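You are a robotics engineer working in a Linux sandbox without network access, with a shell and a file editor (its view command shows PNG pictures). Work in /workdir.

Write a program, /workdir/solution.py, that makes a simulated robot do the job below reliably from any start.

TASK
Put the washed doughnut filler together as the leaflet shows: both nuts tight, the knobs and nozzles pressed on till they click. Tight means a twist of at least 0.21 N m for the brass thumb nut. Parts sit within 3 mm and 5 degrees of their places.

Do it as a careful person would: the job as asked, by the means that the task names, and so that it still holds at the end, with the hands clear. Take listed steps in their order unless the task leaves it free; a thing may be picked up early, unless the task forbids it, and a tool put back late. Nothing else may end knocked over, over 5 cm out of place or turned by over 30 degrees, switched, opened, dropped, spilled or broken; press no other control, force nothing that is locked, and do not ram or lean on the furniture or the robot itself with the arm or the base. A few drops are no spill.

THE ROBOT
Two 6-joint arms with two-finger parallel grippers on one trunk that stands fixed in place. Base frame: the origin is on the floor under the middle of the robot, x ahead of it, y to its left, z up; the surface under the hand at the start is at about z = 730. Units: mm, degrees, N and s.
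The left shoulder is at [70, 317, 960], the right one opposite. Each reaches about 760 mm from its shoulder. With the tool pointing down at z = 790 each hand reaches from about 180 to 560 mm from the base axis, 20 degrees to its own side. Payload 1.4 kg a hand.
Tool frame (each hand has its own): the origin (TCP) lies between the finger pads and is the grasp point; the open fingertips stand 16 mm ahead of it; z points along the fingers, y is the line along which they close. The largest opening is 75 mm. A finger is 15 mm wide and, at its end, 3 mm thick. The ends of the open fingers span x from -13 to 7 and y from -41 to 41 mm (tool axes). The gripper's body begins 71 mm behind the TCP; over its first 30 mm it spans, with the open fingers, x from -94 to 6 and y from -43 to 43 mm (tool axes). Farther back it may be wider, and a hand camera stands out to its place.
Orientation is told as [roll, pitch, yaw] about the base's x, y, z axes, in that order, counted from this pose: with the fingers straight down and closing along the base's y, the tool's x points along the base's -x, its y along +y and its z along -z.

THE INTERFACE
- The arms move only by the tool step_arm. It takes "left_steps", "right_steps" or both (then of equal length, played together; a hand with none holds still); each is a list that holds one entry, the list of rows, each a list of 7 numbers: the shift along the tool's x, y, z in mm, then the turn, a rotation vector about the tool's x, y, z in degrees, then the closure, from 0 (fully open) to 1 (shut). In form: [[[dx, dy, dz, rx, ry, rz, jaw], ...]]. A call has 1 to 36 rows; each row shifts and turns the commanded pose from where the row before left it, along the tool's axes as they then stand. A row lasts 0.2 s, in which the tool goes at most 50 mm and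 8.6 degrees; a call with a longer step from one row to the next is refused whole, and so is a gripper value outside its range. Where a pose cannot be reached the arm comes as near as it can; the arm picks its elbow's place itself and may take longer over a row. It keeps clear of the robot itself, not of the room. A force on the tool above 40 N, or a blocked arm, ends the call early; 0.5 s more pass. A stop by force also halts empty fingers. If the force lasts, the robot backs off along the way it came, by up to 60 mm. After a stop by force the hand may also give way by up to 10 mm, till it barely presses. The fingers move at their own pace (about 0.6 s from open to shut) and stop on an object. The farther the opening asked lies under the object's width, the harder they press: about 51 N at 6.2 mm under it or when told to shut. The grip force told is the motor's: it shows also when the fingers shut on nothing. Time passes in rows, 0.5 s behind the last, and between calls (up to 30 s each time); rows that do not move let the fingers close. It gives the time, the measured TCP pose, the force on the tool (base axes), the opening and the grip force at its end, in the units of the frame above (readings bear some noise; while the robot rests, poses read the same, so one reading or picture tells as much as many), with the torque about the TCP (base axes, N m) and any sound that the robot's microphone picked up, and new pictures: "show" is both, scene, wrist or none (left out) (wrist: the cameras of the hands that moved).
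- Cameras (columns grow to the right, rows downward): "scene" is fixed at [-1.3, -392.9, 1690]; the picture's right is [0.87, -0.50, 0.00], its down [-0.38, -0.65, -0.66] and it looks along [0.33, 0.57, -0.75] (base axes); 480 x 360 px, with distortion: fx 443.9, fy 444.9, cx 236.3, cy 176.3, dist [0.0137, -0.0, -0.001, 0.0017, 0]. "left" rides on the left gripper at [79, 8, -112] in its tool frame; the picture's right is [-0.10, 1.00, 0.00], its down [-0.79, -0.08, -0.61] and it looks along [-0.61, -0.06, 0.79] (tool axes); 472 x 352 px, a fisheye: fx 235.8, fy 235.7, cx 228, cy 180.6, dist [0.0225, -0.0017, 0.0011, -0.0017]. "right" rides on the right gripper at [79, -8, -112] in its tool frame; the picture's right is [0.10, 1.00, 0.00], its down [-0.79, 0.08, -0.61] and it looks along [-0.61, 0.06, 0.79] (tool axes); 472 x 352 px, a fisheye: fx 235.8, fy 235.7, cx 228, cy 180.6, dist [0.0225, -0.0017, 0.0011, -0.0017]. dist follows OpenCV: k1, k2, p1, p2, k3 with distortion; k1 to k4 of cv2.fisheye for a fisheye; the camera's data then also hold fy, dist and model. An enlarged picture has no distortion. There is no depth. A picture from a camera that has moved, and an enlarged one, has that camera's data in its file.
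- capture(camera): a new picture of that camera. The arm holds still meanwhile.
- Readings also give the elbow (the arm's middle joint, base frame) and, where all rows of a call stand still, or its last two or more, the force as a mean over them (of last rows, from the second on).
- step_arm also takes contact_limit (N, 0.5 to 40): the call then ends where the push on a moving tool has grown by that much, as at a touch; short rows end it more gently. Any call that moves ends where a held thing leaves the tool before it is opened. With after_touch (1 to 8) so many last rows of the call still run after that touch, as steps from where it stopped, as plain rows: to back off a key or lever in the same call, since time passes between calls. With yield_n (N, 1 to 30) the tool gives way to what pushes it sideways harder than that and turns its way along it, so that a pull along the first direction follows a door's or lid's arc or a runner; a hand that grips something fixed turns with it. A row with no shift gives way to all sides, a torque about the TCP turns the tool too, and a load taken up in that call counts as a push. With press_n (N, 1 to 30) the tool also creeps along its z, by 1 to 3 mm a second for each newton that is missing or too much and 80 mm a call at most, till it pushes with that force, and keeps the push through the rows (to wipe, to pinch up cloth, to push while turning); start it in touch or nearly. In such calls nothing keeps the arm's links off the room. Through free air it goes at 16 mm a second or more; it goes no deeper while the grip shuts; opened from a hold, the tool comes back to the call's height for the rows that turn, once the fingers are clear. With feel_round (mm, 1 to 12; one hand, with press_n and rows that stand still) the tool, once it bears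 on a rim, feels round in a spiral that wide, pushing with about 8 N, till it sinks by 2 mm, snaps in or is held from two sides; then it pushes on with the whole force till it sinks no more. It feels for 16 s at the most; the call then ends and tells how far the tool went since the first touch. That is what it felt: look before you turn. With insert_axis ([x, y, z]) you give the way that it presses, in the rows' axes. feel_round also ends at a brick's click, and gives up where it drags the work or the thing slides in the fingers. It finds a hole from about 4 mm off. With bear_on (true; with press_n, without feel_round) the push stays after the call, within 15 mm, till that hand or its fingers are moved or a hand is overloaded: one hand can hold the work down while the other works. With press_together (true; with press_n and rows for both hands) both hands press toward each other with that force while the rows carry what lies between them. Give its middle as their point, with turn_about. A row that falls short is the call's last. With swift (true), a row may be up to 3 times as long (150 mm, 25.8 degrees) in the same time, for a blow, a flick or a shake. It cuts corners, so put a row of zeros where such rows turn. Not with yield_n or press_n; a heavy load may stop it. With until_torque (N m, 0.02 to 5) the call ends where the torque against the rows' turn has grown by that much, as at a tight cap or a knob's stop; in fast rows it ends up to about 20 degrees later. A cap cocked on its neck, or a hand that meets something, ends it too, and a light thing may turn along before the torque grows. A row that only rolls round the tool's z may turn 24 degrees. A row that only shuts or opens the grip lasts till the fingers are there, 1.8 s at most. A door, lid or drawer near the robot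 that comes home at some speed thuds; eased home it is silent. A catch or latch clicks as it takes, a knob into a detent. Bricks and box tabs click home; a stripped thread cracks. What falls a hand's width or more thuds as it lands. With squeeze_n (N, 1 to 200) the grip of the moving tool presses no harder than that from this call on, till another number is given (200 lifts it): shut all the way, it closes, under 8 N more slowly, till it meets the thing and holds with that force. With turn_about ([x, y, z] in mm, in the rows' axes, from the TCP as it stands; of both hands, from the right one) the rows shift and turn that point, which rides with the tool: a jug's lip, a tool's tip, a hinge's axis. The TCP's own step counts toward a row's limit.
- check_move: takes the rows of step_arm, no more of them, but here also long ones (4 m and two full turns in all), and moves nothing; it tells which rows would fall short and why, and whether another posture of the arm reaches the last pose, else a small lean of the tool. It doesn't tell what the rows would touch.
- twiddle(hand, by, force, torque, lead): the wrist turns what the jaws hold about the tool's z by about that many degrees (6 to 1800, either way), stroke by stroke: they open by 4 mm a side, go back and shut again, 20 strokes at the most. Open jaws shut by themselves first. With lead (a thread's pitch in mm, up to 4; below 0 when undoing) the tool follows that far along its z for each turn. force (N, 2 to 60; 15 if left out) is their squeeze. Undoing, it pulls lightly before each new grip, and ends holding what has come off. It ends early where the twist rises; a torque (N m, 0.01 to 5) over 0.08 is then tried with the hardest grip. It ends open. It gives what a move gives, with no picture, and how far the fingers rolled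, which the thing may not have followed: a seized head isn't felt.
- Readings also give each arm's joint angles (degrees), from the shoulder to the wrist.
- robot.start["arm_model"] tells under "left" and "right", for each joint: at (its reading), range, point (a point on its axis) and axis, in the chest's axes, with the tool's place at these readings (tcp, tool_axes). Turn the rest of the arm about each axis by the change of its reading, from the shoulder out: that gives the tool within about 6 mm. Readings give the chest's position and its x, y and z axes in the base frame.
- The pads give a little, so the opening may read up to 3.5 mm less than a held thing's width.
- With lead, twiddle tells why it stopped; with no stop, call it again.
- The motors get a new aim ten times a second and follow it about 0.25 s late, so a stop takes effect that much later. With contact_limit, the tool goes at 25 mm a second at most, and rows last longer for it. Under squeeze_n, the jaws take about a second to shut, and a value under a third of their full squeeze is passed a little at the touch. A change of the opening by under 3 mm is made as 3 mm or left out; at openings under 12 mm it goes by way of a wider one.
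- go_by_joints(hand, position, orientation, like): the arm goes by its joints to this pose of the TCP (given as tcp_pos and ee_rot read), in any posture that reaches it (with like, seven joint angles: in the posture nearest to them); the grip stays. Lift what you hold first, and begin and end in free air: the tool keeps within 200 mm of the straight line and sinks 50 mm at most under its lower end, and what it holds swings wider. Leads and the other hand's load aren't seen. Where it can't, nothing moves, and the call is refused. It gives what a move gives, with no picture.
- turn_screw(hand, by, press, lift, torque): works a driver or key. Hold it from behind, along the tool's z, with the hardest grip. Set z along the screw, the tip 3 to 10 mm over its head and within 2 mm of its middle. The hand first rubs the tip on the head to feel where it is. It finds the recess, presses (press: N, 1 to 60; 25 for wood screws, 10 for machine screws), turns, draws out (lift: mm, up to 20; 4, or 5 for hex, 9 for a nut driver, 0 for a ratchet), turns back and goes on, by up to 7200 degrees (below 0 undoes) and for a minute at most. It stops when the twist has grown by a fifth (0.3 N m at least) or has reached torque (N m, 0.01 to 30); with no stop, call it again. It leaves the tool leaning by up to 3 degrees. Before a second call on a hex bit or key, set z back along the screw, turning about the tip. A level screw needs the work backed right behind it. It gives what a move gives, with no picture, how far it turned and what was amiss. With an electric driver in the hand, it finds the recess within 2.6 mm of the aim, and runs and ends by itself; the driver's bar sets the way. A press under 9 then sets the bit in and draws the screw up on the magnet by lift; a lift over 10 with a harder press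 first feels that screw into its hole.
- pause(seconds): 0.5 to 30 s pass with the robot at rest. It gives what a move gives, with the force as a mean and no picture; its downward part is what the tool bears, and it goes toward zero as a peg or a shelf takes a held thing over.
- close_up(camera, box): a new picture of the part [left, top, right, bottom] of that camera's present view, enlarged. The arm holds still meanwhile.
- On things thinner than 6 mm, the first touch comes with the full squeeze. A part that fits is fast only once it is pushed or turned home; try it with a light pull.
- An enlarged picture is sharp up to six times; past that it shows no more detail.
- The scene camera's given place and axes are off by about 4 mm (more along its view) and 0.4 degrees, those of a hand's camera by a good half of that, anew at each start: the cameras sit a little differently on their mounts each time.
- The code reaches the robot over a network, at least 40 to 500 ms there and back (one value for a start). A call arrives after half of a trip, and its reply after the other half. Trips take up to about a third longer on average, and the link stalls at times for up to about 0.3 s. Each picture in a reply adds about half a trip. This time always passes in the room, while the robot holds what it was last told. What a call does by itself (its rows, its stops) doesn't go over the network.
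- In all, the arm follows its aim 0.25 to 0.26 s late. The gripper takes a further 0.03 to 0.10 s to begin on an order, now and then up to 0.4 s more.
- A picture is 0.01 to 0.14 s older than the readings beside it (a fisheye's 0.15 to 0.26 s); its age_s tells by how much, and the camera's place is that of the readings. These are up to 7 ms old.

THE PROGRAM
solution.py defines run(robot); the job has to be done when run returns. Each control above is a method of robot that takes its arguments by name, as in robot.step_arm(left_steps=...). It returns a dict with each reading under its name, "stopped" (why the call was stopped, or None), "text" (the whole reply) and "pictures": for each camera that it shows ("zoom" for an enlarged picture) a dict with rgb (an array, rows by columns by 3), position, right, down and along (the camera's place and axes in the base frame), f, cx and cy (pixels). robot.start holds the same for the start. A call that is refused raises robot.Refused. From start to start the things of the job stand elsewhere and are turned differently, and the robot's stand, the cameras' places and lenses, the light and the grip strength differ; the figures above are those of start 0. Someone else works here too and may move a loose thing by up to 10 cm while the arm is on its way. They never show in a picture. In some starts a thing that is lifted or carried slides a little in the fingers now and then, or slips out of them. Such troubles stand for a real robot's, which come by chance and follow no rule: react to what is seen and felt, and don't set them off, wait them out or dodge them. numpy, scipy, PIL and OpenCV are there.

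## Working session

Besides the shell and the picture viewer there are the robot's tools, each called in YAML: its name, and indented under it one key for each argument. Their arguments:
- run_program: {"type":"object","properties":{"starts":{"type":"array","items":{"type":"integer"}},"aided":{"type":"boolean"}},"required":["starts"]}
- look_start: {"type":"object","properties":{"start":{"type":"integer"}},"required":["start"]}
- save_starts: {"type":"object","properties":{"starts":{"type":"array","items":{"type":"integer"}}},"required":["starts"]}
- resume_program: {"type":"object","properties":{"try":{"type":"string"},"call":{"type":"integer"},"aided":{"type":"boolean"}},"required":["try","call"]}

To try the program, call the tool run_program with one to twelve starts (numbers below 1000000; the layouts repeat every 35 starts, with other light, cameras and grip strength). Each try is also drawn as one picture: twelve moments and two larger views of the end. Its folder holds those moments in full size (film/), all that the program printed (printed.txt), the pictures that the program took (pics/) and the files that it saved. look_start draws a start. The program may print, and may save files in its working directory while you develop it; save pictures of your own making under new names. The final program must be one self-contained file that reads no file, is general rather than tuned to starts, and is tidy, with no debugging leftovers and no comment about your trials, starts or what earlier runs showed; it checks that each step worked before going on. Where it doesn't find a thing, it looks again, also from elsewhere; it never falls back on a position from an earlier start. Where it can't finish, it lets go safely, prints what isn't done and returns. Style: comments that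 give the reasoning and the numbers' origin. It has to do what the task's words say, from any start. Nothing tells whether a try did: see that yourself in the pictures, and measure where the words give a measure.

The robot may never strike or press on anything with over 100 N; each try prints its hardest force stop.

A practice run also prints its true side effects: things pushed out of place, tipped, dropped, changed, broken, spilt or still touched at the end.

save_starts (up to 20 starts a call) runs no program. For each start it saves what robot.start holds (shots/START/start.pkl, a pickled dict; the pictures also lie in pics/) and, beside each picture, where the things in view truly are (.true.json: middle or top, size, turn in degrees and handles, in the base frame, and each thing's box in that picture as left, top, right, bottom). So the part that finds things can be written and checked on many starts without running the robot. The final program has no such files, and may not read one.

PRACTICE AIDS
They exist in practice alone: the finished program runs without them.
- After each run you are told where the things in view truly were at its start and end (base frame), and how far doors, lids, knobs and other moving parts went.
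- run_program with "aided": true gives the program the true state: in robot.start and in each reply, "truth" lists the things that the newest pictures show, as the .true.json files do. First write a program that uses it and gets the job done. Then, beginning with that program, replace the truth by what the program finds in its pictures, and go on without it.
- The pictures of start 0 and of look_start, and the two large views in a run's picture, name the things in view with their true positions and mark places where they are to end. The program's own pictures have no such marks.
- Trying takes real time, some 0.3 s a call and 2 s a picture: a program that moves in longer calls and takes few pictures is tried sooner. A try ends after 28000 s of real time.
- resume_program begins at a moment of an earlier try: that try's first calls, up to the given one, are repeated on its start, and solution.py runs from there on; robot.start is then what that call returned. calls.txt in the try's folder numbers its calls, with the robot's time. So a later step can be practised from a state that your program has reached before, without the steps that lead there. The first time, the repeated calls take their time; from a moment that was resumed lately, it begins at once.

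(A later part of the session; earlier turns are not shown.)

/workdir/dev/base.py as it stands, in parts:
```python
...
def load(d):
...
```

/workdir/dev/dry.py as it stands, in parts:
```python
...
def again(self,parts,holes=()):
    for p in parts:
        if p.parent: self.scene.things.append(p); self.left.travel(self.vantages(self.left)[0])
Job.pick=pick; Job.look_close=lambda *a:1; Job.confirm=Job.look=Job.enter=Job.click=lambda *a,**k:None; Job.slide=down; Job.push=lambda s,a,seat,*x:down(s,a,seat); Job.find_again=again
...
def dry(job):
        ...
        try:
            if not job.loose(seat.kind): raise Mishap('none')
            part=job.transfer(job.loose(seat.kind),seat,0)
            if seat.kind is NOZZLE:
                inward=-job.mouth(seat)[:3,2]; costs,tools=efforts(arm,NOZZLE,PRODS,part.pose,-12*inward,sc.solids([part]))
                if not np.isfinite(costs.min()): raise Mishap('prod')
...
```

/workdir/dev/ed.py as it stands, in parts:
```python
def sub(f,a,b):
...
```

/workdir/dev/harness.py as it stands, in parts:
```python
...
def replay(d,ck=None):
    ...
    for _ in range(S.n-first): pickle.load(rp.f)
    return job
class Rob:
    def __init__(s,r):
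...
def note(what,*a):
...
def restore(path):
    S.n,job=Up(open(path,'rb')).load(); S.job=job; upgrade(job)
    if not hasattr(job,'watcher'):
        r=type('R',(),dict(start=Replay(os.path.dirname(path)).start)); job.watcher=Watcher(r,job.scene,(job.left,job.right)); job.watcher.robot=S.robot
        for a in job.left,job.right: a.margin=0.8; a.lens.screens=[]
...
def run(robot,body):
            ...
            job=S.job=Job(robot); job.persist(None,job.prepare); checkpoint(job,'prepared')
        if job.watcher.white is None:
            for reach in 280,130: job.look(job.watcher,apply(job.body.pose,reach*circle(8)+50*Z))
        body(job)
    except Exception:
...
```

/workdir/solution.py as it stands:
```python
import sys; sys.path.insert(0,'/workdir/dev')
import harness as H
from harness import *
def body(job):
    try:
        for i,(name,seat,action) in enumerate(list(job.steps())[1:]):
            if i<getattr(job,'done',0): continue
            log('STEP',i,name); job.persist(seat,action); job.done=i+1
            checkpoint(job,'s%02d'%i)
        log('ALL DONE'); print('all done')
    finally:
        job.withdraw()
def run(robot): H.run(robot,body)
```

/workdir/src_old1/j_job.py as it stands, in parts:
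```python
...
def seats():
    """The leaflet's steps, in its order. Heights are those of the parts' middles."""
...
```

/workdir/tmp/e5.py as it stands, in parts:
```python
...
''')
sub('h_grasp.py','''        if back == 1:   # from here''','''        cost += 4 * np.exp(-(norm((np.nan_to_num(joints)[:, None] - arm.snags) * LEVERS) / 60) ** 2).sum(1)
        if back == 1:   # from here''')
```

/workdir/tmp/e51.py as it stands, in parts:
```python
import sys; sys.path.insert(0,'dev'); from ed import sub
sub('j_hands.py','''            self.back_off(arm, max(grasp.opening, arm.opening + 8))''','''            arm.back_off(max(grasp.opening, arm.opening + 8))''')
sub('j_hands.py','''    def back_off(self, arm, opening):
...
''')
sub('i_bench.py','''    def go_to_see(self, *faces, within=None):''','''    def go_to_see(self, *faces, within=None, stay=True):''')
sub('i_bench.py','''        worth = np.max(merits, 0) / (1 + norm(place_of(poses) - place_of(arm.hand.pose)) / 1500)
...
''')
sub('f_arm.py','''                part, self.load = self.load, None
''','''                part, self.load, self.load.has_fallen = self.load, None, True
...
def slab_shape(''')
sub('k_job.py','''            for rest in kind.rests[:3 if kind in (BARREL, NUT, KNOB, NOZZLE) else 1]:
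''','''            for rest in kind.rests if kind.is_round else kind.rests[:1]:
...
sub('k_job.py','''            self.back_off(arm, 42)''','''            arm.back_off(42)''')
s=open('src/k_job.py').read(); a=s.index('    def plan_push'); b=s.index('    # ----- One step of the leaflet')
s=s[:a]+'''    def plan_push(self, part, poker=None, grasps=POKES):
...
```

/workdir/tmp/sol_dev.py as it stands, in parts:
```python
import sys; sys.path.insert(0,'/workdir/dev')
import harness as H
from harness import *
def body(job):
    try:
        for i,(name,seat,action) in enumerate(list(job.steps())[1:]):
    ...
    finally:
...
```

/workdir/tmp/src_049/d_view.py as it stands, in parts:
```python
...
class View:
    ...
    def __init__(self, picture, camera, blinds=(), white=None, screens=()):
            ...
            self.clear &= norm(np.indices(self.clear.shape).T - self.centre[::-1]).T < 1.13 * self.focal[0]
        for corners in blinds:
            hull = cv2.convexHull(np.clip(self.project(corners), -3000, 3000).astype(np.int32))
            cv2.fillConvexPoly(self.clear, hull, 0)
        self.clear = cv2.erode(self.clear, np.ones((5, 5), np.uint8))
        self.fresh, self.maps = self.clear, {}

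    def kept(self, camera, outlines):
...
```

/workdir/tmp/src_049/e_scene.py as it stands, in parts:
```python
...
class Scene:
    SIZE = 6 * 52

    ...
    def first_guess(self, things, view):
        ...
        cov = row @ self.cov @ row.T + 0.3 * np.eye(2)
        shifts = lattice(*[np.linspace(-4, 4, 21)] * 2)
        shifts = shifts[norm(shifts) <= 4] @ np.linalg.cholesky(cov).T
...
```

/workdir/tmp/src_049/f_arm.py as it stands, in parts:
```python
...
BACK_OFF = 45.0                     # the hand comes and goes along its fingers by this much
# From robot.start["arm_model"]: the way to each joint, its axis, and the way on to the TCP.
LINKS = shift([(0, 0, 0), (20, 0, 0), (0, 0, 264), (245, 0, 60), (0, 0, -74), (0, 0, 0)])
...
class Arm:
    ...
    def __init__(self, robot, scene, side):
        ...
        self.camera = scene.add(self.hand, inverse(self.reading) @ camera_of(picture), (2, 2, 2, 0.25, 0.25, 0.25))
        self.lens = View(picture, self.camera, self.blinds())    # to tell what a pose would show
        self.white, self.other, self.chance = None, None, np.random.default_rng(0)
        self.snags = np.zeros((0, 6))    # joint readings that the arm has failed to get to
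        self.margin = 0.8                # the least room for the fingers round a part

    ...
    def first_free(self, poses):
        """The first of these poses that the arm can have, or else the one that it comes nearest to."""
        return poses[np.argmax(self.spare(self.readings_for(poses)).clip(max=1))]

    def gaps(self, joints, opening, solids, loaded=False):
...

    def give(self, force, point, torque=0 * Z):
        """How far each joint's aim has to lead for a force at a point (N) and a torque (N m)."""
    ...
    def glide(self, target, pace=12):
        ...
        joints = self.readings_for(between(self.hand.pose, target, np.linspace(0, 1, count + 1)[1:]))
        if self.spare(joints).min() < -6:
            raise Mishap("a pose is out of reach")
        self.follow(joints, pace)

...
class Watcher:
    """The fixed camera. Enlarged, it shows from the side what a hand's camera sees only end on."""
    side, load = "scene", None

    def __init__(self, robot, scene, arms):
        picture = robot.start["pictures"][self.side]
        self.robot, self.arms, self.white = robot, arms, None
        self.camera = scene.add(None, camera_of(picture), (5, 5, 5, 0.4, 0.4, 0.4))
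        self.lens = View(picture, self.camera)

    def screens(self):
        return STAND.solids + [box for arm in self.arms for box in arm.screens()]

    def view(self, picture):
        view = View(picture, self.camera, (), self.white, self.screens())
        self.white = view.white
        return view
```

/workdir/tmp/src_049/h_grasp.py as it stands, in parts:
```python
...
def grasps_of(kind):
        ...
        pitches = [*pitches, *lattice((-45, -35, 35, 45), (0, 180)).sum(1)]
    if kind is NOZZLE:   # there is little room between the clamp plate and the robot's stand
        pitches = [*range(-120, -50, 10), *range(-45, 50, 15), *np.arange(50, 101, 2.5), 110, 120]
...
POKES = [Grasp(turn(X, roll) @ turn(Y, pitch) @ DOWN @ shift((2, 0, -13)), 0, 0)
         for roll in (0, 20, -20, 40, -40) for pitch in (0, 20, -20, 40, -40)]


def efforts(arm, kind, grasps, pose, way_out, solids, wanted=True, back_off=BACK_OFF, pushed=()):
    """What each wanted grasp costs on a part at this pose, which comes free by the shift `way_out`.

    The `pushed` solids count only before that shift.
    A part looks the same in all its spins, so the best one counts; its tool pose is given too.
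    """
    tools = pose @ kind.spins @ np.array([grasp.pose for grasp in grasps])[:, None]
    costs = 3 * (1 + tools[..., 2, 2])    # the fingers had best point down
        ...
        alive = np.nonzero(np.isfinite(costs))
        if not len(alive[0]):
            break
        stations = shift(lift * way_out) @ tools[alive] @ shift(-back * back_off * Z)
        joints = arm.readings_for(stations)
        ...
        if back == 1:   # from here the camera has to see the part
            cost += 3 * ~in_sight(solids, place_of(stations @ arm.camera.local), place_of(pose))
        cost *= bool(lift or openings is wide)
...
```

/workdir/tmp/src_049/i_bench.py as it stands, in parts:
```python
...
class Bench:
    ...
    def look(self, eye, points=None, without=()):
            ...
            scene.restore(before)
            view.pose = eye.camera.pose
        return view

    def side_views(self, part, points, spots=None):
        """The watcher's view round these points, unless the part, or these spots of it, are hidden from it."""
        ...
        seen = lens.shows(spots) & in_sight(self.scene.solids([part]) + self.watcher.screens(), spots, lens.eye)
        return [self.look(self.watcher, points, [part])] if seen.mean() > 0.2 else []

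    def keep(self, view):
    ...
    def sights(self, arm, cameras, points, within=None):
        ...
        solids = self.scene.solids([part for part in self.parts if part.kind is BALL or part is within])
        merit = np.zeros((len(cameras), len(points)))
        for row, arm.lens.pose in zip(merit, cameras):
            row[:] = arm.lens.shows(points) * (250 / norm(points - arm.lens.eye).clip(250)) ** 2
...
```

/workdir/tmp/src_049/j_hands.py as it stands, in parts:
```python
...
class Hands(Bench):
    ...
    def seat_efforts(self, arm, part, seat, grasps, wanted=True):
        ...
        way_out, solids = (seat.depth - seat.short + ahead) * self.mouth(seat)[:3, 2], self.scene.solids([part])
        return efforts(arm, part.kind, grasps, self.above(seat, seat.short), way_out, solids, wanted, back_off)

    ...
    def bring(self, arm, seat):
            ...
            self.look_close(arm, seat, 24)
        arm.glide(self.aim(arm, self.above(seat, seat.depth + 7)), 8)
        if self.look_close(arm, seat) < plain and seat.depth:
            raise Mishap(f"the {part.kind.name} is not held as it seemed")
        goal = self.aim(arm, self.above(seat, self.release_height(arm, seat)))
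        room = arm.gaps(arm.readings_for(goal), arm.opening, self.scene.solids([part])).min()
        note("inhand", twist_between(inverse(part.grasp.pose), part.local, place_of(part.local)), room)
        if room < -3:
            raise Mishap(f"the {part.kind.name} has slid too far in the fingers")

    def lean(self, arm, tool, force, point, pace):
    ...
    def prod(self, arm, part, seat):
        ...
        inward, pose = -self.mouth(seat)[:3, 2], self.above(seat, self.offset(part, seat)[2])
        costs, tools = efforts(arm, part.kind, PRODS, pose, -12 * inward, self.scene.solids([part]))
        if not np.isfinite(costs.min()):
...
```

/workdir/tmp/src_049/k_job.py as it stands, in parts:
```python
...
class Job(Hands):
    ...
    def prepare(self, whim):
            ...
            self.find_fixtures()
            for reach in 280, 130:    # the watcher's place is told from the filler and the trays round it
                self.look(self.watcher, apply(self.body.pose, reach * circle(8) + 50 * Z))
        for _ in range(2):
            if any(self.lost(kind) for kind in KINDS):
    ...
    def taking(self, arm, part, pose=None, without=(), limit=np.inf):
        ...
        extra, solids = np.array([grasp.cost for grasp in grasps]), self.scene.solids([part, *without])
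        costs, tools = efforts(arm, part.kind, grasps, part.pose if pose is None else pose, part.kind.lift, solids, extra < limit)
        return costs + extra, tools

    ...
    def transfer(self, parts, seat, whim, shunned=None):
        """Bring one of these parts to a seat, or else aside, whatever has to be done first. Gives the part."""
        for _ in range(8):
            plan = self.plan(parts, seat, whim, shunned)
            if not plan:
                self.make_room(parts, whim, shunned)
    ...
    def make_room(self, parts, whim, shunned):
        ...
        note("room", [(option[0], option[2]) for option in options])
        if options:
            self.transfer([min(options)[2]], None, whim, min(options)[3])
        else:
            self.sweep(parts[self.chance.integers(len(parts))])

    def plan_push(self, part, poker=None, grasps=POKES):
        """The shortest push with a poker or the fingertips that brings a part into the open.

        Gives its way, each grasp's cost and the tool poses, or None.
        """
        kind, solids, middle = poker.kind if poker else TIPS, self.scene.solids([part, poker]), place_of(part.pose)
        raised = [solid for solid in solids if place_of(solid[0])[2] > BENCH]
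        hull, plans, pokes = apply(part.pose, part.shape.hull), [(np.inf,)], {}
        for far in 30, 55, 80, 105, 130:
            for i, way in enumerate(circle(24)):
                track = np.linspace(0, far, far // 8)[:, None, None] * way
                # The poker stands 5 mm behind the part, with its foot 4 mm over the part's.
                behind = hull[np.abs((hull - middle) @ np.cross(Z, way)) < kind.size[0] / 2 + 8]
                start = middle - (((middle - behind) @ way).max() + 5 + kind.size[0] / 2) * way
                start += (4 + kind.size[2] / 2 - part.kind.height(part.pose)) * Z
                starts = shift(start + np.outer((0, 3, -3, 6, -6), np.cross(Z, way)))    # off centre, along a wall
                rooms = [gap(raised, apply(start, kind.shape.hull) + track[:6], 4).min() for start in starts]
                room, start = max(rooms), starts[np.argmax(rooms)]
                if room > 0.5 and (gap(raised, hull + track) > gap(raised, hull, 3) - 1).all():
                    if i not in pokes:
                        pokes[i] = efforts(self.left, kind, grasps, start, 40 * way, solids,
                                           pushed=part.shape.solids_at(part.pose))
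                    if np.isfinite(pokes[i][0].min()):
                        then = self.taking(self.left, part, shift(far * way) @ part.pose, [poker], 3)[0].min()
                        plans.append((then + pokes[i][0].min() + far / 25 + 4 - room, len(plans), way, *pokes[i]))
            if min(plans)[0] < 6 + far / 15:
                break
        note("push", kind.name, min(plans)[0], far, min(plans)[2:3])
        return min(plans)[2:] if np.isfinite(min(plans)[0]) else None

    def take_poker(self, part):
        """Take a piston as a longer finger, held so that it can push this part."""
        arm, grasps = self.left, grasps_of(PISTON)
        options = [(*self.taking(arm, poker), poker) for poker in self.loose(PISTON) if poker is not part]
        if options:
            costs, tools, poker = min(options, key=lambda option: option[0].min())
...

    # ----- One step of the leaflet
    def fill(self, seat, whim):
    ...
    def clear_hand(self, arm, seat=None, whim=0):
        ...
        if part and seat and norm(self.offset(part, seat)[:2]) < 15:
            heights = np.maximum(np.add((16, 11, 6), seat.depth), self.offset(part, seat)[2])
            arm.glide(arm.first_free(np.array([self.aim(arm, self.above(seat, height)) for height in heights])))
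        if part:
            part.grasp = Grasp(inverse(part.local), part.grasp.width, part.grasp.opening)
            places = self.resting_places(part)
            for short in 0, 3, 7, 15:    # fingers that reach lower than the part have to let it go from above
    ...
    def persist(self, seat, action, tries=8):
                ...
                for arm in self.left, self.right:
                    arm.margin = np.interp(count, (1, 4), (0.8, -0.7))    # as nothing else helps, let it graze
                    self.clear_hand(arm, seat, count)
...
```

View /workdir/tmp/s.png

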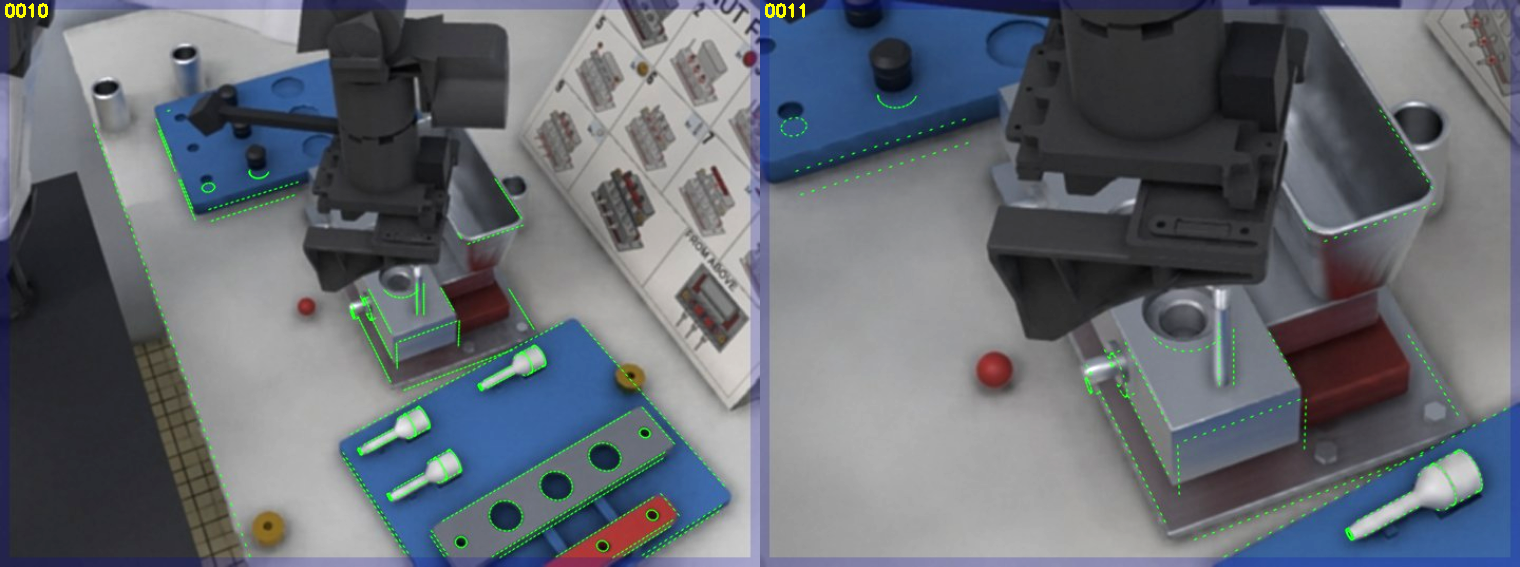

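```bash
cd /workdir && cat > tmp/e50.py <<'E'
import sys; sys.path.insert(0,'dev')
from ed import sub
# --- views: blinds as a step of their own
sub('d_view.py','''        for corners in blinds:
            hull = cv2.convexHull(np.clip(self.project(corners), -3000, 3000).astype(np.int32))
            cv2.fillConvexPoly(self.clear, hull, 0)
        self.clear = cv2.erode(self.clear, np.ones((5, 5), np.uint8))
        self.fresh, self.maps = self.clear, {}
''','''        self.whole, self.maps, self.matched = self.clear, {}, 0
        self.blind(blinds)

    def blind(self, blinds):
        clear = self.whole.copy()
        for corners in blinds:
            hull = cv2.convexHull(np.clip(self.project(corners), -3000, 3000).astype(np.int32))
            cv2.fillConvexPoly(clear, hull, 0)
        self.clear = self.fresh = cv2.erode(clear, np.ones((5, 5), np.uint8))
''')
sub('f_arm.py','self.lens = View(picture, self.camera, self.blinds())    # to tell','self.lens = View(picture, self.camera)    # to tell')
sub('i_bench.py','''        merit = np.zeros((len(cameras), len(points)))
''','''        merit, arm.lens.pose = np.zeros((len(cameras), len(points))), arm.camera.pose
        arm.lens.blind(arm.blinds() + [apply(load.pose, load.shape.hull) for load in [arm.load] if load])
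''')
# --- the watcher finds its bearings in each view
sub('f_arm.py','''    side, load = "scene", None

    def __init__(self, robot, scene, arms):
        picture = robot.start["pictures"][self.side]
        self.robot, self.arms, self.white = robot, arms, None
        self.camera = scene.add(None, camera_of(picture), (5, 5, 5, 0.4, 0.4, 0.4))
''','''    side, load = "scene", None
    # Things far apart are not known to fit together better than this, so each view is placed anew.
    WOBBLE = (2.5, 2.5, 2.5, 0, 0, 0)

    def __init__(self, robot, scene, arms):
        picture = robot.start["pictures"][self.side]
        self.robot, self.scene, self.arms, self.white = robot, scene, arms, None
        self.mount = scene.add(None, camera_of(picture), (5, 5, 5, 0.4, 0.4, 0.4))
        self.camera = scene.add(self.mount, np.eye(4), self.WOBBLE)
''')
sub('f_arm.py','''        view = View(picture, self.camera, (), self.white, self.screens())
''','''        self.scene.fade(self.camera, 0, self.WOBBLE)
        view = View(picture, self.camera, (), self.white, self.screens())
''')
sub('e_scene.py','SIZE = 6 * 52','SIZE = 6 * 53')
sub('e_scene.py','np.linspace(-4, 4, 21)] * 2)','np.linspace(-4, 4, 35)] * 2)')
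sub('i_bench.py','''            view.pose = eye.camera.pose
        return view
''','''            view.pose = eye.camera.pose
        view.matched = matched * (matched > 0.3 * expected)
        return view
''')
sub('i_bench.py','''        return [self.look(self.watcher, points, [part])] if seen.mean() > 0.2 else []
''','''        views = [self.look(self.watcher, points, [part])] if seen.mean() > 0.2 else []
        return [view for view in views if view.matched > 25]    # or else it is not known just where it looks
''')
sub('k_job.py','''            for reach in 280, 130:    # the watcher's place is told from the filler and the trays round it
                self.look(self.watcher, apply(self.body.pose, reach * circle(8) + 50 * Z))
''','''            self.left.park()    # out of the watcher's way, whose place is told from the filler and the trays
            self.look(self.watcher, apply(self.body.pose, 190 * circle(8) + 50 * Z))
''')
# --- arm
sub('f_arm.py','''        """The first of these poses that the arm can have, or else the one that it comes nearest to."""
        return poses[np.argmax(self.spare(self.readings_for(poses)).clip(max=1))]
''','''        """The first of these poses that the arm has reach and room for, or else the best of them."""
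        joints = self.readings_for(poses)
        room = self.gaps(np.nan_to_num(joints), self.opening, self.scene.solids([self.load])).min(1)
        return poses[np.argmax(np.minimum(self.spare(joints), room).clip(max=1))]
''')
sub('f_arm.py','''        if self.spare(joints).min() < -6:
            raise Mishap("a pose is out of reach")
        self.follow''','''        if self.spare(joints).min() < min(-6, self.spare(self.joints) - 1):
            raise Mishap("a pose is out of reach")
        self.follow''')
# --- efforts on a stack of poses
sub('h_grasp.py','''def efforts(arm, kind, grasps, pose, way_out, solids, wanted=True, back_off=BACK_OFF, pushed=()):
    """What each wanted grasp costs on a part at this pose, which comes free by the shift `way_out`.

    The `pushed` solids count only before that shift.
    A part looks the same in all its spins, so the best one counts; its tool pose is given too.
    """
    tools = pose @ kind.spins @ np.array''','''def efforts(arm, poses, grasps, way_out, solids, wanted=True, back_off=BACK_OFF, pushed=()):
    """What each wanted grasp costs on a part at the best of these poses, and the tool pose for it.

    The part comes free by the shift `way_out`; the `pushed` solids count only before that.
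    """
    tools = poses @ np.array''')
sub('h_grasp.py','''        if not len(alive[0]):
            break
''','''        if not len(alive[0]) or back and not back_off:
            continue
''')
sub('h_grasp.py','place_of(stations @ arm.camera.local), place_of(pose))','place_of(stations @ arm.camera.local), place_of(poses[0]))')
sub('h_grasp.py','''    if kind is NOZZLE:   # there''','''    if kind is PISTON:   # it also serves as a poker, at the very end of the arm's reach
        pitches = [*pitches, -25, -15, 15, 25]
    if kind is NOZZLE:   # there''')
sub('h_grasp.py','''for pitch in (0, 20, -20, 40, -40)]
''','''for pitch in (0, 20, -20, 40, -40)]
# A piston that is pushed with may lean about its foot by so little.
LEANS = np.array([np.eye(4), *(turn(axis, lean) for lean in (4, 8) for axis in circle(4))])
''')
sub('j_hands.py','efforts(arm, part.kind, grasps, self.above(seat, seat.short), way_out, solids, wanted, back_off)','efforts(arm, self.above(seat, seat.short) @ part.kind.spins, grasps, way_out, solids, wanted, back_off)')
sub('j_hands.py','efforts(arm, part.kind, PRODS, pose, -12 * inward,','efforts(arm, pose @ part.kind.spins, PRODS, -12 * inward,')
sub('k_job.py','''        costs, tools = efforts(arm, part.kind, grasps, part.pose if pose is None else pose, part.kind.lift, solids, extra < limit)
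''','''        poses = (part.pose if pose is None else pose) @ part.kind.spins
        costs, tools = efforts(arm, poses, grasps, part.kind.lift, solids, extra < limit)
''')
# --- nozzle
sub('j_hands.py','''        arm.glide(self.aim(arm, self.above(seat, seat.depth + 7)), 8)
''','''        hovers = [self.aim(arm, self.above(seat, seat.depth + more)) for more in (7, 5.5, 4)]
        arm.glide(arm.first_free(np.array(hovers)), 8)
''')
sub('j_hands.py','''            self.look_close(arm, seat)
            height = self.offset(arm.load, seat)[2]
            note("on", self.offset(arm.load, seat), self.skew(arm.load, seat))
        if height > seat.short + (2 if seat.kind is NOZZLE else 9):
''','''            self.look_close(arm, seat)
            if self.offset(arm.load, seat)[2] > seat.short + 2:    # it has slid in the fingers instead
                self.push(arm, seat, seat.short - 1, seat.force, 6)
                self.look_close(arm, seat)
            height = self.offset(arm.load, seat)[2]
            note("on", self.offset(arm.load, seat), self.skew(arm.load, seat))
        if height > seat.short + (4 if seat.kind is NOZZLE else 9):
''')
sub('k_job.py','''            heights = np.maximum(np.add((16, 11, 6), seat.depth), self.offset(part, seat)[2])
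            arm.glide(arm.first_free(np.array([self.aim(arm, self.above(seat, height)) for height in heights])))
''','''            outs = (np.array([16, 11, 6]) + seat.depth - self.offset(part, seat)[2]).clip(0)
            arm.glide(arm.first_free(shift(np.outer(outs, self.mouth(seat)[:3, 2])) @ arm.hand.pose))
''')
sub('k_job.py','''        for _ in range(8):
            plan = self.plan(parts, seat, whim, shunned)
''','''        for _ in range(10):
            if any(part not in self.scene.things for part in parts):
                raise Mishap(f"a {parts[0].kind.name} is not to be seen")
            plan = self.plan(parts, seat, whim, shunned)
''')
s=open('src/k_job.py').read()
a=s.index('        if options:\n            self.transfer([min(options)[2]]'); b=s.index('    # ----- One step of the leaflet')
s=s[:a]+'''        if options:
            self.transfer([min(options)[2]], None, whim, min(options)[3])
        elif self.left.margin > GRAZING:
            self.left.margin = self.right.margin = GRAZING
        else:
            self.sweep(parts[self.chance.integers(len(parts))])

    def pokes(self, part, way, poker, grasps):
        """What it costs to push a part this way with each grasp of a poker, and the tool poses."""
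        kind, solids = poker.kind if poker else TIPS, self.scene.solids([part, poker])
        own, raised = part.shape.solids_at(part.pose), [solid for solid in solids if place_of(solid[0])[2] > BENCH]
        across, offsets = np.cross(Z, way), apply(part.pose, part.shape.hull) - place_of(part.pose)
        # The poker stands 5 mm behind the part, with its foot 4.5 mm over the part's; off centre along a wall.
        behind = 5 + kind.size[0] / 2 - (offsets[np.abs(offsets @ across) < kind.size[0] / 2 + 8] @ way).min()
        feet = place_of(part.pose) - behind * way + (4.5 - part.kind.height(part.pose)) * Z
        stances = shift(feet + np.outer((0, 3, -3, 6, -6), across))[:, None] @ LEANS[:None if poker else 1]
        stances = stances @ shift(kind.size[2] / 2 * Z)
        hulls = apply(stances, kind.shape.hull)
        rooms = np.min([gap(own, hulls, 3), *(gap(raised, hulls + far * way, 3) for far in range(0, 41, 8))], (0, -1))
        stances = stances[rooms.argmax(0), range(rooms.shape[1])][rooms.max(0) > rooms.max() - 1]
        shut = [Grasp(grasp.pose, grasp.width, grasp.width) for grasp in grasps]
        costs, tools = efforts(self.left, (stances[:, None] @ kind.spins).reshape(-1, 4, 4), shut, 38 * way, solids,
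                               rooms.max() > 0.5, 0, own)
        return costs + 3 - rooms.max(), tools

    def plan_push(self, part, poker=None, grasps=POKES, extra=0):
        """The best way to push a part into the open with a poker or the fingertips: (way, grasp, tool)."""
        raised = [solid for solid in self.scene.solids([part, poker]) if place_of(solid[0])[2] > BENCH]
        hull, plans, pokes = apply(part.pose, part.shape.hull), [(np.inf,)], {}
        for far in range(30, 181, 25):
            for i, way in enumerate(circle(24)):
                track = np.linspace(0, far, far // 8)[:, None, None] * way
                if np.isfinite(pokes.get(i, [0])[0]).any() and (gap(raised, hull + track) > gap(raised, hull, 3) - 1).all():
                    then = self.taking(self.left, part, shift(far * way) @ part.pose, [poker], 3)[0].min()
                    if then + far / 25 < min(plans)[0]:
                        costs, tools = pokes[i] = pokes.get(i) or self.pokes(part, way, poker, grasps)
                        best = (costs + extra).argmin()
                        plans.append((then + far / 25 + (costs + extra)[best], len(plans), way, best, tools[best]))
            if min(plans)[0] < 6 + far / 15:
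                break
        note("push", "piston" if poker else "tips", min(plans)[0], far, min(plans)[2:4])
        return min(plans)[2:] if np.isfinite(min(plans)[0]) else None

    def take_poker(self, part):
        """Take a piston as a longer finger, held so that it can push this part."""
        arm, grasps = self.left, grasps_of(PISTON)
        options = [(*self.taking(arm, poker, limit=2), poker) for poker in self.loose(PISTON) if poker is not part]
        for costs, tools, poker in sorted(options, key=lambda option: option[0].min()):
            usable = np.flatnonzero(np.isfinite(costs))
            push = len(usable) and self.plan_push(part, poker, grasps[usable], costs[usable])
            if push:
                return self.take(arm, poker, grasps[usable[push[1]]], tools[usable[push[1]]])

    def sweep(self, part):
        """Push a part out of a nook with the fingertips or, where the hand has no room, with a piston."""
        arm = self.left
        for _ in range(12):
            push = self.plan_push(part, arm.load, [arm.held()] if arm.load else POKES)
            if not push:
                if arm.load:    # it is to be held another way
                    self.clear_hand(arm)
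                    continue
                self.take_poker(part)
                if arm.load:
                    continue
                self.scene.lose(part)    # another look may tell otherwise
                raise Mishap(f"the {part.kind.name} lies where it cannot be got at")
            way, _, tool = push
            lifts = shift(np.outer((25, 15, 8, 0), Z))
            if not arm.load:
                arm.grip(0, 20)
            arm.travel(arm.first_free(lifts @ tool))
            self.look(arm)
            arm.settle(tool, 1.5)
            # Round on round, the part would slip aside on a longer push. Going slowly lets no ball run on.
            arm.glide(shift(35 * way) @ tool, 2)
            self.scene.set_down(part, shift(30 * way) @ part.pose, part.lie)
            arm.glide(arm.first_free(lifts @ shift(26 * way) @ tool))
            with contextlib.suppress(Mishap):
                self.look_over(part, part.lie)
            self.find_again([part])
            if part not in self.scene.things or self.taking(arm, part, without=[arm.load], limit=3)[0].min() < 6:
                break
        self.clear_hand(arm)

'''+s[b:]
open('src/k_job.py','w').write(s)
sub('k_job.py','''            part.grasp = Grasp(inverse(part.local), part.grasp.width, part.grasp.opening)
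            places''','''            part.grasp = arm.held()
            places''')
sub('f_arm.py','''    def give(self, force''','''    def held(self):
        """The grasp on the load, as it has turned out."""
        return Grasp(inverse(self.load.local), self.load.grasp.width, self.load.grasp.opening)

    def give(self, force''')
sub('k_job.py','arm.margin = np.interp(count, (1, 4), (0.8, -0.7))    # as nothing else helps, let it graze','arm.margin = np.interp(count, (1, 4), (CLEAR, GRAZING))')
sub('f_arm.py','''        self.margin = 0.8                # the least''','''        self.margin = CLEAR              # the least''')
sub('f_arm.py','''# From robot.start["arm_model"]: the way''','''CLEAR, GRAZING = 0.8, -0.7          # the room that the fingers should have, and will do if nothing else helps
# From robot.start["arm_model"]: the way''')
E
python tmp/e50.py && python - <<'E'
import re
s=open('/workdir/dev/dry.py').read()
s=s.replace("efforts(arm,NOZZLE,PRODS,part.pose,-12*inward","efforts(arm,part.pose@NOZZLE.spins,PRODS,-12*inward")
s=s.replace("        try:\n            if not job.loose","        job.left.margin=job.right.margin=CLEAR\n        try:\n            if not job.loose")
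s=s.replace("        if p.parent: self.scene.things.append(p); self.left.travel(self.vantages(self.left)[0])","        if p.parent and p not in self.scene.things: self.scene.things.append(p)")
open('/workdir/dev/dry.py','w').write(s)
s=open('/workdir/dev/harness.py').read()
s=s.replace("    return job\ndef run(","""    if not hasattr(job.watcher,'mount'):
        sc=job.scene; w=job.watcher; n=len(sc.cov); c=np.zeros((Scene.SIZE,)*2); c[:n,:n]=sc.cov; sc.cov=c
        w.scene=sc; w.mount=w.camera; w.camera=sc.add(w.mount,np.eye(4),w.WOBBLE); w.lens.camera=w.camera
        for a in job.left,job.right:
            l=a.lens; l.whole=np.zeros_like(l.clear); l.whole[4:-4,4:-4]=1; l.whole&=norm(np.indices(l.clear.shape).T-l.centre[::-1]).T<1.13*l.focal[0]
    return job
def run(""")
s=s.replace("""        if job.watcher.white is None:
            for reach in 280,130: job.look(job.watcher,apply(job.body.pose,reach*circle(8)+50*Z))
""","")
open('/workdir/dev/harness.py','w').write(s)
E
grep -n "gr'" dev/harness.py | head -3; (python dev/dry.py '049_start3[01]' ; python dev/dry.py '049_start77') & (python dev/dry.py '046_start21'; python dev/dry.py '039_start16'; python dev/dry.py 049_start29); wait
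```

```text
20:                if isinstance(v,Kind) and any(o is g for g in grasps_of(v)): return ('gr',(k,list(grasps_of(v)).index(o)))
23:    def persistent_load(s,p): return S.robot if p[0]=='r' else G[p[1]] if p[0]=='g' else grasps_of(G[p[1][0]])[p[1][1]] if p[0]=='gr' else G[p[1]].shape
049_start30 x434  bal:1 1 [room 1piston]3>2 bar:0 0 1 pla:0 nut:2 [room ][room ][tip inf 180][pis 5 55][pis 5 55][pis 3 30]2 pis:3 3 3 bar:4 kno:0 0 0 noz:2 6>2 6>2 | gen 0.2 max 3 len 479 65s
049_start31 x476  bal:1 1 [room ][room ][tip inf 180][pis 12 130][pis 12 130][pis 9 105][pis 6 80][pis 4 55][pis 3 30]2 bar:1 1 1 pla:0 nut:9>2 4 pis:3 4 4 bar:7 kno:0 0 0 noz:2 2 2 | gen 0.4 max 14 len 469 46s
049_start29 x372  bal:1 3 4 bar:0 0 0 pla:0 nut:1 3 pis:3 3 3 bar:4 kno:0 0 0 noz:7 [room ]9>5 [room ]11>5 | gen 0.4 max 5 len 538 87s
049_start77 x426  bal:1 1 2 bar:0 4 [room 1piston]3>13>5 pla:0 nut:2 [room ][room ][tip inf 180][pis 4 80][pis 4 80][pis 3 30]1 pis:3 3 3 bar:5 kno:0 0 0 noz:2 5 5 | gen 0.3 max 3 len 507 57sTraceback (most recent call last):
  File "/workdir/dev/dry.py", line 51, in <module>
    t=time.time(); job=restore(p); print(os.path.basename(d),'x%.0f'%job.body.pose[0,3],dry(job),'%.0fs'%(time.time()-t),flush=True)
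                                                                                        ~~~^^^^^
  File "/workdir/dev/dry.py", line 35, in dry
    part=job.transfer(job.loose(seat.kind),seat,0)
  File "/workdir/src/k_job.py", line 129, in transfer
    self.make_room(parts, whim, shunned)
    ~~~~~~~~~~~~~~^^^^^^^^^^^^^^^^^^^^^^
  File "/workdir/src/k_job.py", line 161, in make_room
    self.sweep(parts[self.chance.integers(len(parts))])
    ~~~~~~~~~~^^^^^^^^^^^^^^^^^^^^^^^^^^^^^^^^^^^^^^^^^
  File "/workdir/src/k_job.py", line 235, in sweep
    self.look_over(part, part.lie)
    ~~~~~~~~~~~~~~^^^^^^^^^^^^^^^^
  File "/workdir/src/i_bench.py", line 179, in look_over
    self.go_to_see((apply(part.pose, part.shape.skin), Z), within=part)
    ~~~~~~~~~~~~~~^^^^^^^^^^^^^^^^^^^^^^^^^^^^^^^^^^^^^^^^^^^^^^^^^^^^^
  File "/workdir/src/i_bench.py", line 151, in go_to_see
    merits.append(self.sights(arm, cameras, points, within).mean(1) * np.interp(slant, (52, 70), (1, 0.1))
                  ~~~~~~~~~~~^^^^^^^^^^^^^^^^^^^^^^^^^^^^^^
  File "/workdir/src/i_bench.py", line 105, in sights
    arm.lens.blind(arm.blinds() + [apply(load.pose, load.shape.hull) for load in [arm.load] if load])
    ~~~~~~~~~~~~~~^^^^^^^^^^^^^^^^^^^^^^^^^^^^^^^^^^^^^^^^^^^^^^^^^^^^^^^^^^^^^^^^^^^^^^^^^^^^^^^^^^^
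  File "/workdir/src/d_view.py", line 25, in blind
    clear = self.whole.copy()
            ^^^^^^^^^^
AttributeError: 'View' object has no attribute 'whole'. Did you mean: 'white'?
Traceback (most recent call last):
  File "/workdir/dev/dry.py", line 51, in <module>
    t=time.time(); job=restore(p); print(os.path.basename(d),'x%.0f'%job.body.pose[0,3],dry(job),'%.0fs'%(time.time()-t),flush=True)
                                                                                        ~~~^^^^^
  File "/workdir/dev/dry.py", line 35, in dry
    part=job.transfer(job.loose(seat.kind),seat,0)
  File "/workdir/src/k_job.py", line 129, in transfer
    self.make_room(parts, whim, shunned)
    ~~~~~~~~~~~~~~^^^^^^^^^^^^^^^^^^^^^^
  File "/workdir/src/k_job.py", line 161, in make_room
    self.sweep(parts[self.chance.integers(len(parts))])
    ~~~~~~~~~~^^^^^^^^^^^^^^^^^^^^^^^^^^^^^^^^^^^^^^^^^
  File "/workdir/src/k_job.py", line 235, in sweep
    self.look_over(part, part.lie)
    ~~~~~~~~~~~~~~^^^^^^^^^^^^^^^^
  File "/workdir/src/i_bench.py", line 179, in look_over
    self.go_to_see((apply(part.pose, part.shape.skin), Z), within=part)
    ~~~~~~~~~~~~~~^^^^^^^^^^^^^^^^^^^^^^^^^^^^^^^^^^^^^^^^^^^^^^^^^^^^^
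  File "/workdir/src/i_bench.py", line 151, in go_to_see
    merits.append(self.sights(arm, cameras, points, within).mean(1) * np.interp(slant, (52, 70), (1, 0.1))
                  ~~~~~~~~~~~^^^^^^^^^^^^^^^^^^^^^^^^^^^^^^
  File "/workdir/src/i_bench.py", line 105, in sights
    arm.lens.blind(arm.blinds() + [apply(load.pose, load.shape.hull) for load in [arm.load] if load])
    ~~~~~~~~~~~~~~^^^^^^^^^^^^^^^^^^^^^^^^^^^^^^^^^^^^^^^^^^^^^^^^^^^^^^^^^^^^^^^^^^^^^^^^^^^^^^^^^^^
  File "/workdir/src/d_view.py", line 25, in blind
    clear = self.whole.copy()
            ^^^^^^^^^^
AttributeError: 'View' object has no attribute 'whole'. Did you mean: 'white'?
```

```bash
cd /workdir && python - <<'E'
s=open('/workdir/dev/harness.py').read()
s=s.replace("""        for a in job.left,job.right:
            l=a.lens; l.whole=""","""    if not hasattr(job.left.lens,'whole'):
        for a in job.left,job.right:
            l=a.lens; l.whole=""")
s=s.replace("""    if not hasattr(job,'watcher'):
""","""    if len(job.scene.cov)<Scene.SIZE: n=len(job.scene.cov); c=np.zeros((Scene.SIZE,)*2); c[:n,:n]=job.scene.cov; job.scene.cov=c
    if not hasattr(job,'watcher'):
""")
open('/workdir/dev/harness.py','w').write(s)
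E
(for r in 046_start21 039_start16 039_start2 040_start41; do python dev/dry.py $r; done) & (for r in 039_start11 040_start53 049_start27 049_start28 049_start23; do python dev/dry.py $r; done); wait
```

```text
039_start11 x428  bal:1 1 2 bar:0 0 5 pla:0 nut:1 [room ][room ][tip inf 180][pis 3 30][pis 2 30]2 pis:3 3 3 bar:4 kno:0 0 0 noz:2 6>2 6>2 | gen 0.2 max 3 len 445 62s
046_start21 x431  bal:1 1 [room ]7 bar:0 1 3 pla:0 nut:[room ][room ][tip inf 180][pis 4 30][pis 4 30]3 [room ][room ][tip inf 180][pis 4 30][pis 4 30]3 pis:3 3 3 bar:7 kno:0 0 0 noz:2 2 2 | gen 0.4 max 4 len 515 64s
040_start53 x435  bal:1 1 [room 1piston]3>2 bar:0 0 0 pla:0 nut:0 3 pis:3 3 3 bar:7 kno:0 0 0 noz:2 2 4 | gen 0.3 max 3 len 498 32s
039_start16 x424  bal:1 1 2 bar:0 0 1 pla:0 nut:3 [room ][room ][tip inf 180][pis 6 130][pis 6 130][pis 5 105][pis 8 55][pis 3 30]2 pis:3 3 3 bar:4 kno:0 0 0 noz:2 2 2 | gen 0.4 max 4 len 481 61s
049_start27 x428  bal:1 1 1 bar:0 0 [room ][room ][tip inf 180][pis 2 30][pis 2 30]1 pla:0 nut:0 0 pis:3 4 4 bar:5 kno:0 0 0 noz:2 2 2 | gen 0.2 max 2 len 450 35s
049_start28 x424  bal:1 4 !!none bar:0 0 [room ][room ][tip inf 180][pis 4 30][pis 3 30]2 pla:0 nut:0 5 pis:3 3 3 bar:5 kno:0 0 0 noz:2 2 3 | gen 0.2 max 2 len 506 35s
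039_start2 x406  bal:1 1 [room ]5 bar:0 0 1 pla:0 nut:0 3 pis:3 3 3 bar:4 kno:0 0 0 noz:2 6>2 6>2 | gen 0.3 max 5 len 527 46s
040_start41 x425  bal:1 1 4 bar:0 0 1 pla:0 nut:0 [room ][room ][tip inf 180][pis 7 30][pis 7 30]4 pis:3 3 3 bar:7 kno:0 0 0 noz:2 2 2 | gen 0.2 max 2 len 482 43s
049_start23 x431  bal:1 1 2 bar:0 0 1 pla:0 nut:1 [room ][room ][tip inf 180][pis 6 30][pis 6 30][room 1piston]3>5 pis:3 4 4 bar:5 kno:0 0 0 noz:2 5 8 | gen 0.3 max 10 len 506 50s
```

```bash
cd /workdir && cat > dev/stress.py <<'E'
"""Random lies of one part; does a plan bring it to its seat? stress.py seed count"""
import sys; sys.path.insert(0,'/workdir/dev')
import dry as D, harness as H
from harness import *
rng=np.random.default_rng(int(sys.argv[1]))
best={}
for d in sorted(glob.glob('/workdir/runs/0[34]*')):
    s=int(d.split('start')[-1].split('_')[0])
    if os.path.exists(d+'/ck_prepared.pkl') and int(os.path.basename(d)[:3])>=39: best[s%35]=d
def case(d,k,seed):
    rng=np.random.default_rng(seed)
    job=restore(d+'/ck_prepared.pkl'); sc=job.scene; seat=job.seats[k]; kind=seat.kind
    for s in job.seats[:k]:
        if not job.loose(s.kind): return
        s.part=job.loose(s.kind)[0]; sc.set_down(s.part,job.above(s,-7.8*(s.kind is NUT)),SUNK)
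    if not job.loose(kind): return
    part=job.loose(kind)[0]; home=place_of(part.pose); goal=place_of(job.mouth(seat)); sol=sc.solids([part])
    for _ in range(300):
        moved=rng.random()<0.5
        p=home+rng.uniform(60,100)*circle(360)[rng.integers(360)] if moved else home+rng.random()*(goal-home)+rng.normal(0,50,3)
        rest=kind.rests[0 if moved and kind not in (NOZZLE,) else rng.integers(len(kind.rests))] if kind.is_round else np.eye(4)
        if kind is NOZZLE and moved: rest=kind.rests[1]
        p[2]=floor_at(sol,p[None])[0]+kind.height(rest)
        pose=shift(p)@turn(Z,rng.uniform(0,360))@rest; loc=place_of(inverse(job.body.pose)@pose)
        if p[2]<790+40*(kind is PISTON) and loc[0]>-215 and gap(sol,apply(pose+0,kind.shape.hull)+1.5*Z).min()>0: break
    else: return
    sc.set_down(part,pose,LEVEL); t=time.time(); res='ok'
    teleport=D.teleport; teleport(job.left,joints_of(tool_at(job.left,25,260,1000,0),job.left.shoulder))
    for count in range(3):
        try:
            job.left.margin=job.right.margin=CLEAR
            for a in job.left,job.right: job.clear_hand(a,seat,count)
            if part not in sc.things: sc.things.append(part)
            job.transfer([part],seat,2*count); res='ok'; break
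        except Mishap as m: res='FAIL'; D.OUT.append('!!'+str(m)[:40])
    print(res,os.path.basename(d),k,seed,'x%.0f'%job.body.pose[0,3],kind.name,'moved' if moved else 'fell',np.round(loc),'z',np.round(pose[:3,2],1),''.join(D.OUT),'%.0fs'%(time.time()-t),flush=True); D.OUT.clear()
if __name__=='__main__':
    if len(sys.argv)>3: case('/workdir/runs/'+sys.argv[2],int(sys.argv[3]),int(sys.argv[1]))
    else:
      for _ in range(int(sys.argv[2])):
        try: case(best[rng.choice(list(best))],int(rng.integers(19)),int(rng.integers(1e6)))
        except Exception: traceback.print_exc()
E
rm -rf tmp/src_050; cp -r src tmp/src_050; (SRC=/workdir/tmp/src_050 nice -n 15 python dev/stress.py 1 400 > tmp/stress1.txt 2>&1 &) ; sleep 45; cat tmp/stress1.txt; cmp solution.py tmp/sol_dev.py
```

```text
ok 040_start41 9 755167 x425 piston moved [ 47. 216.  80.] z [0. 0. 1.] 3 1s
ok 049_start31 0 144159 x476 ball fell [-124.  238.   30.] z [0. 0. 1.] 1 1s
ok 049_start27 18 249228 x428 nozzle fell [ -79. -108.   35.] z [0. 0. 1.] 3 3s
```

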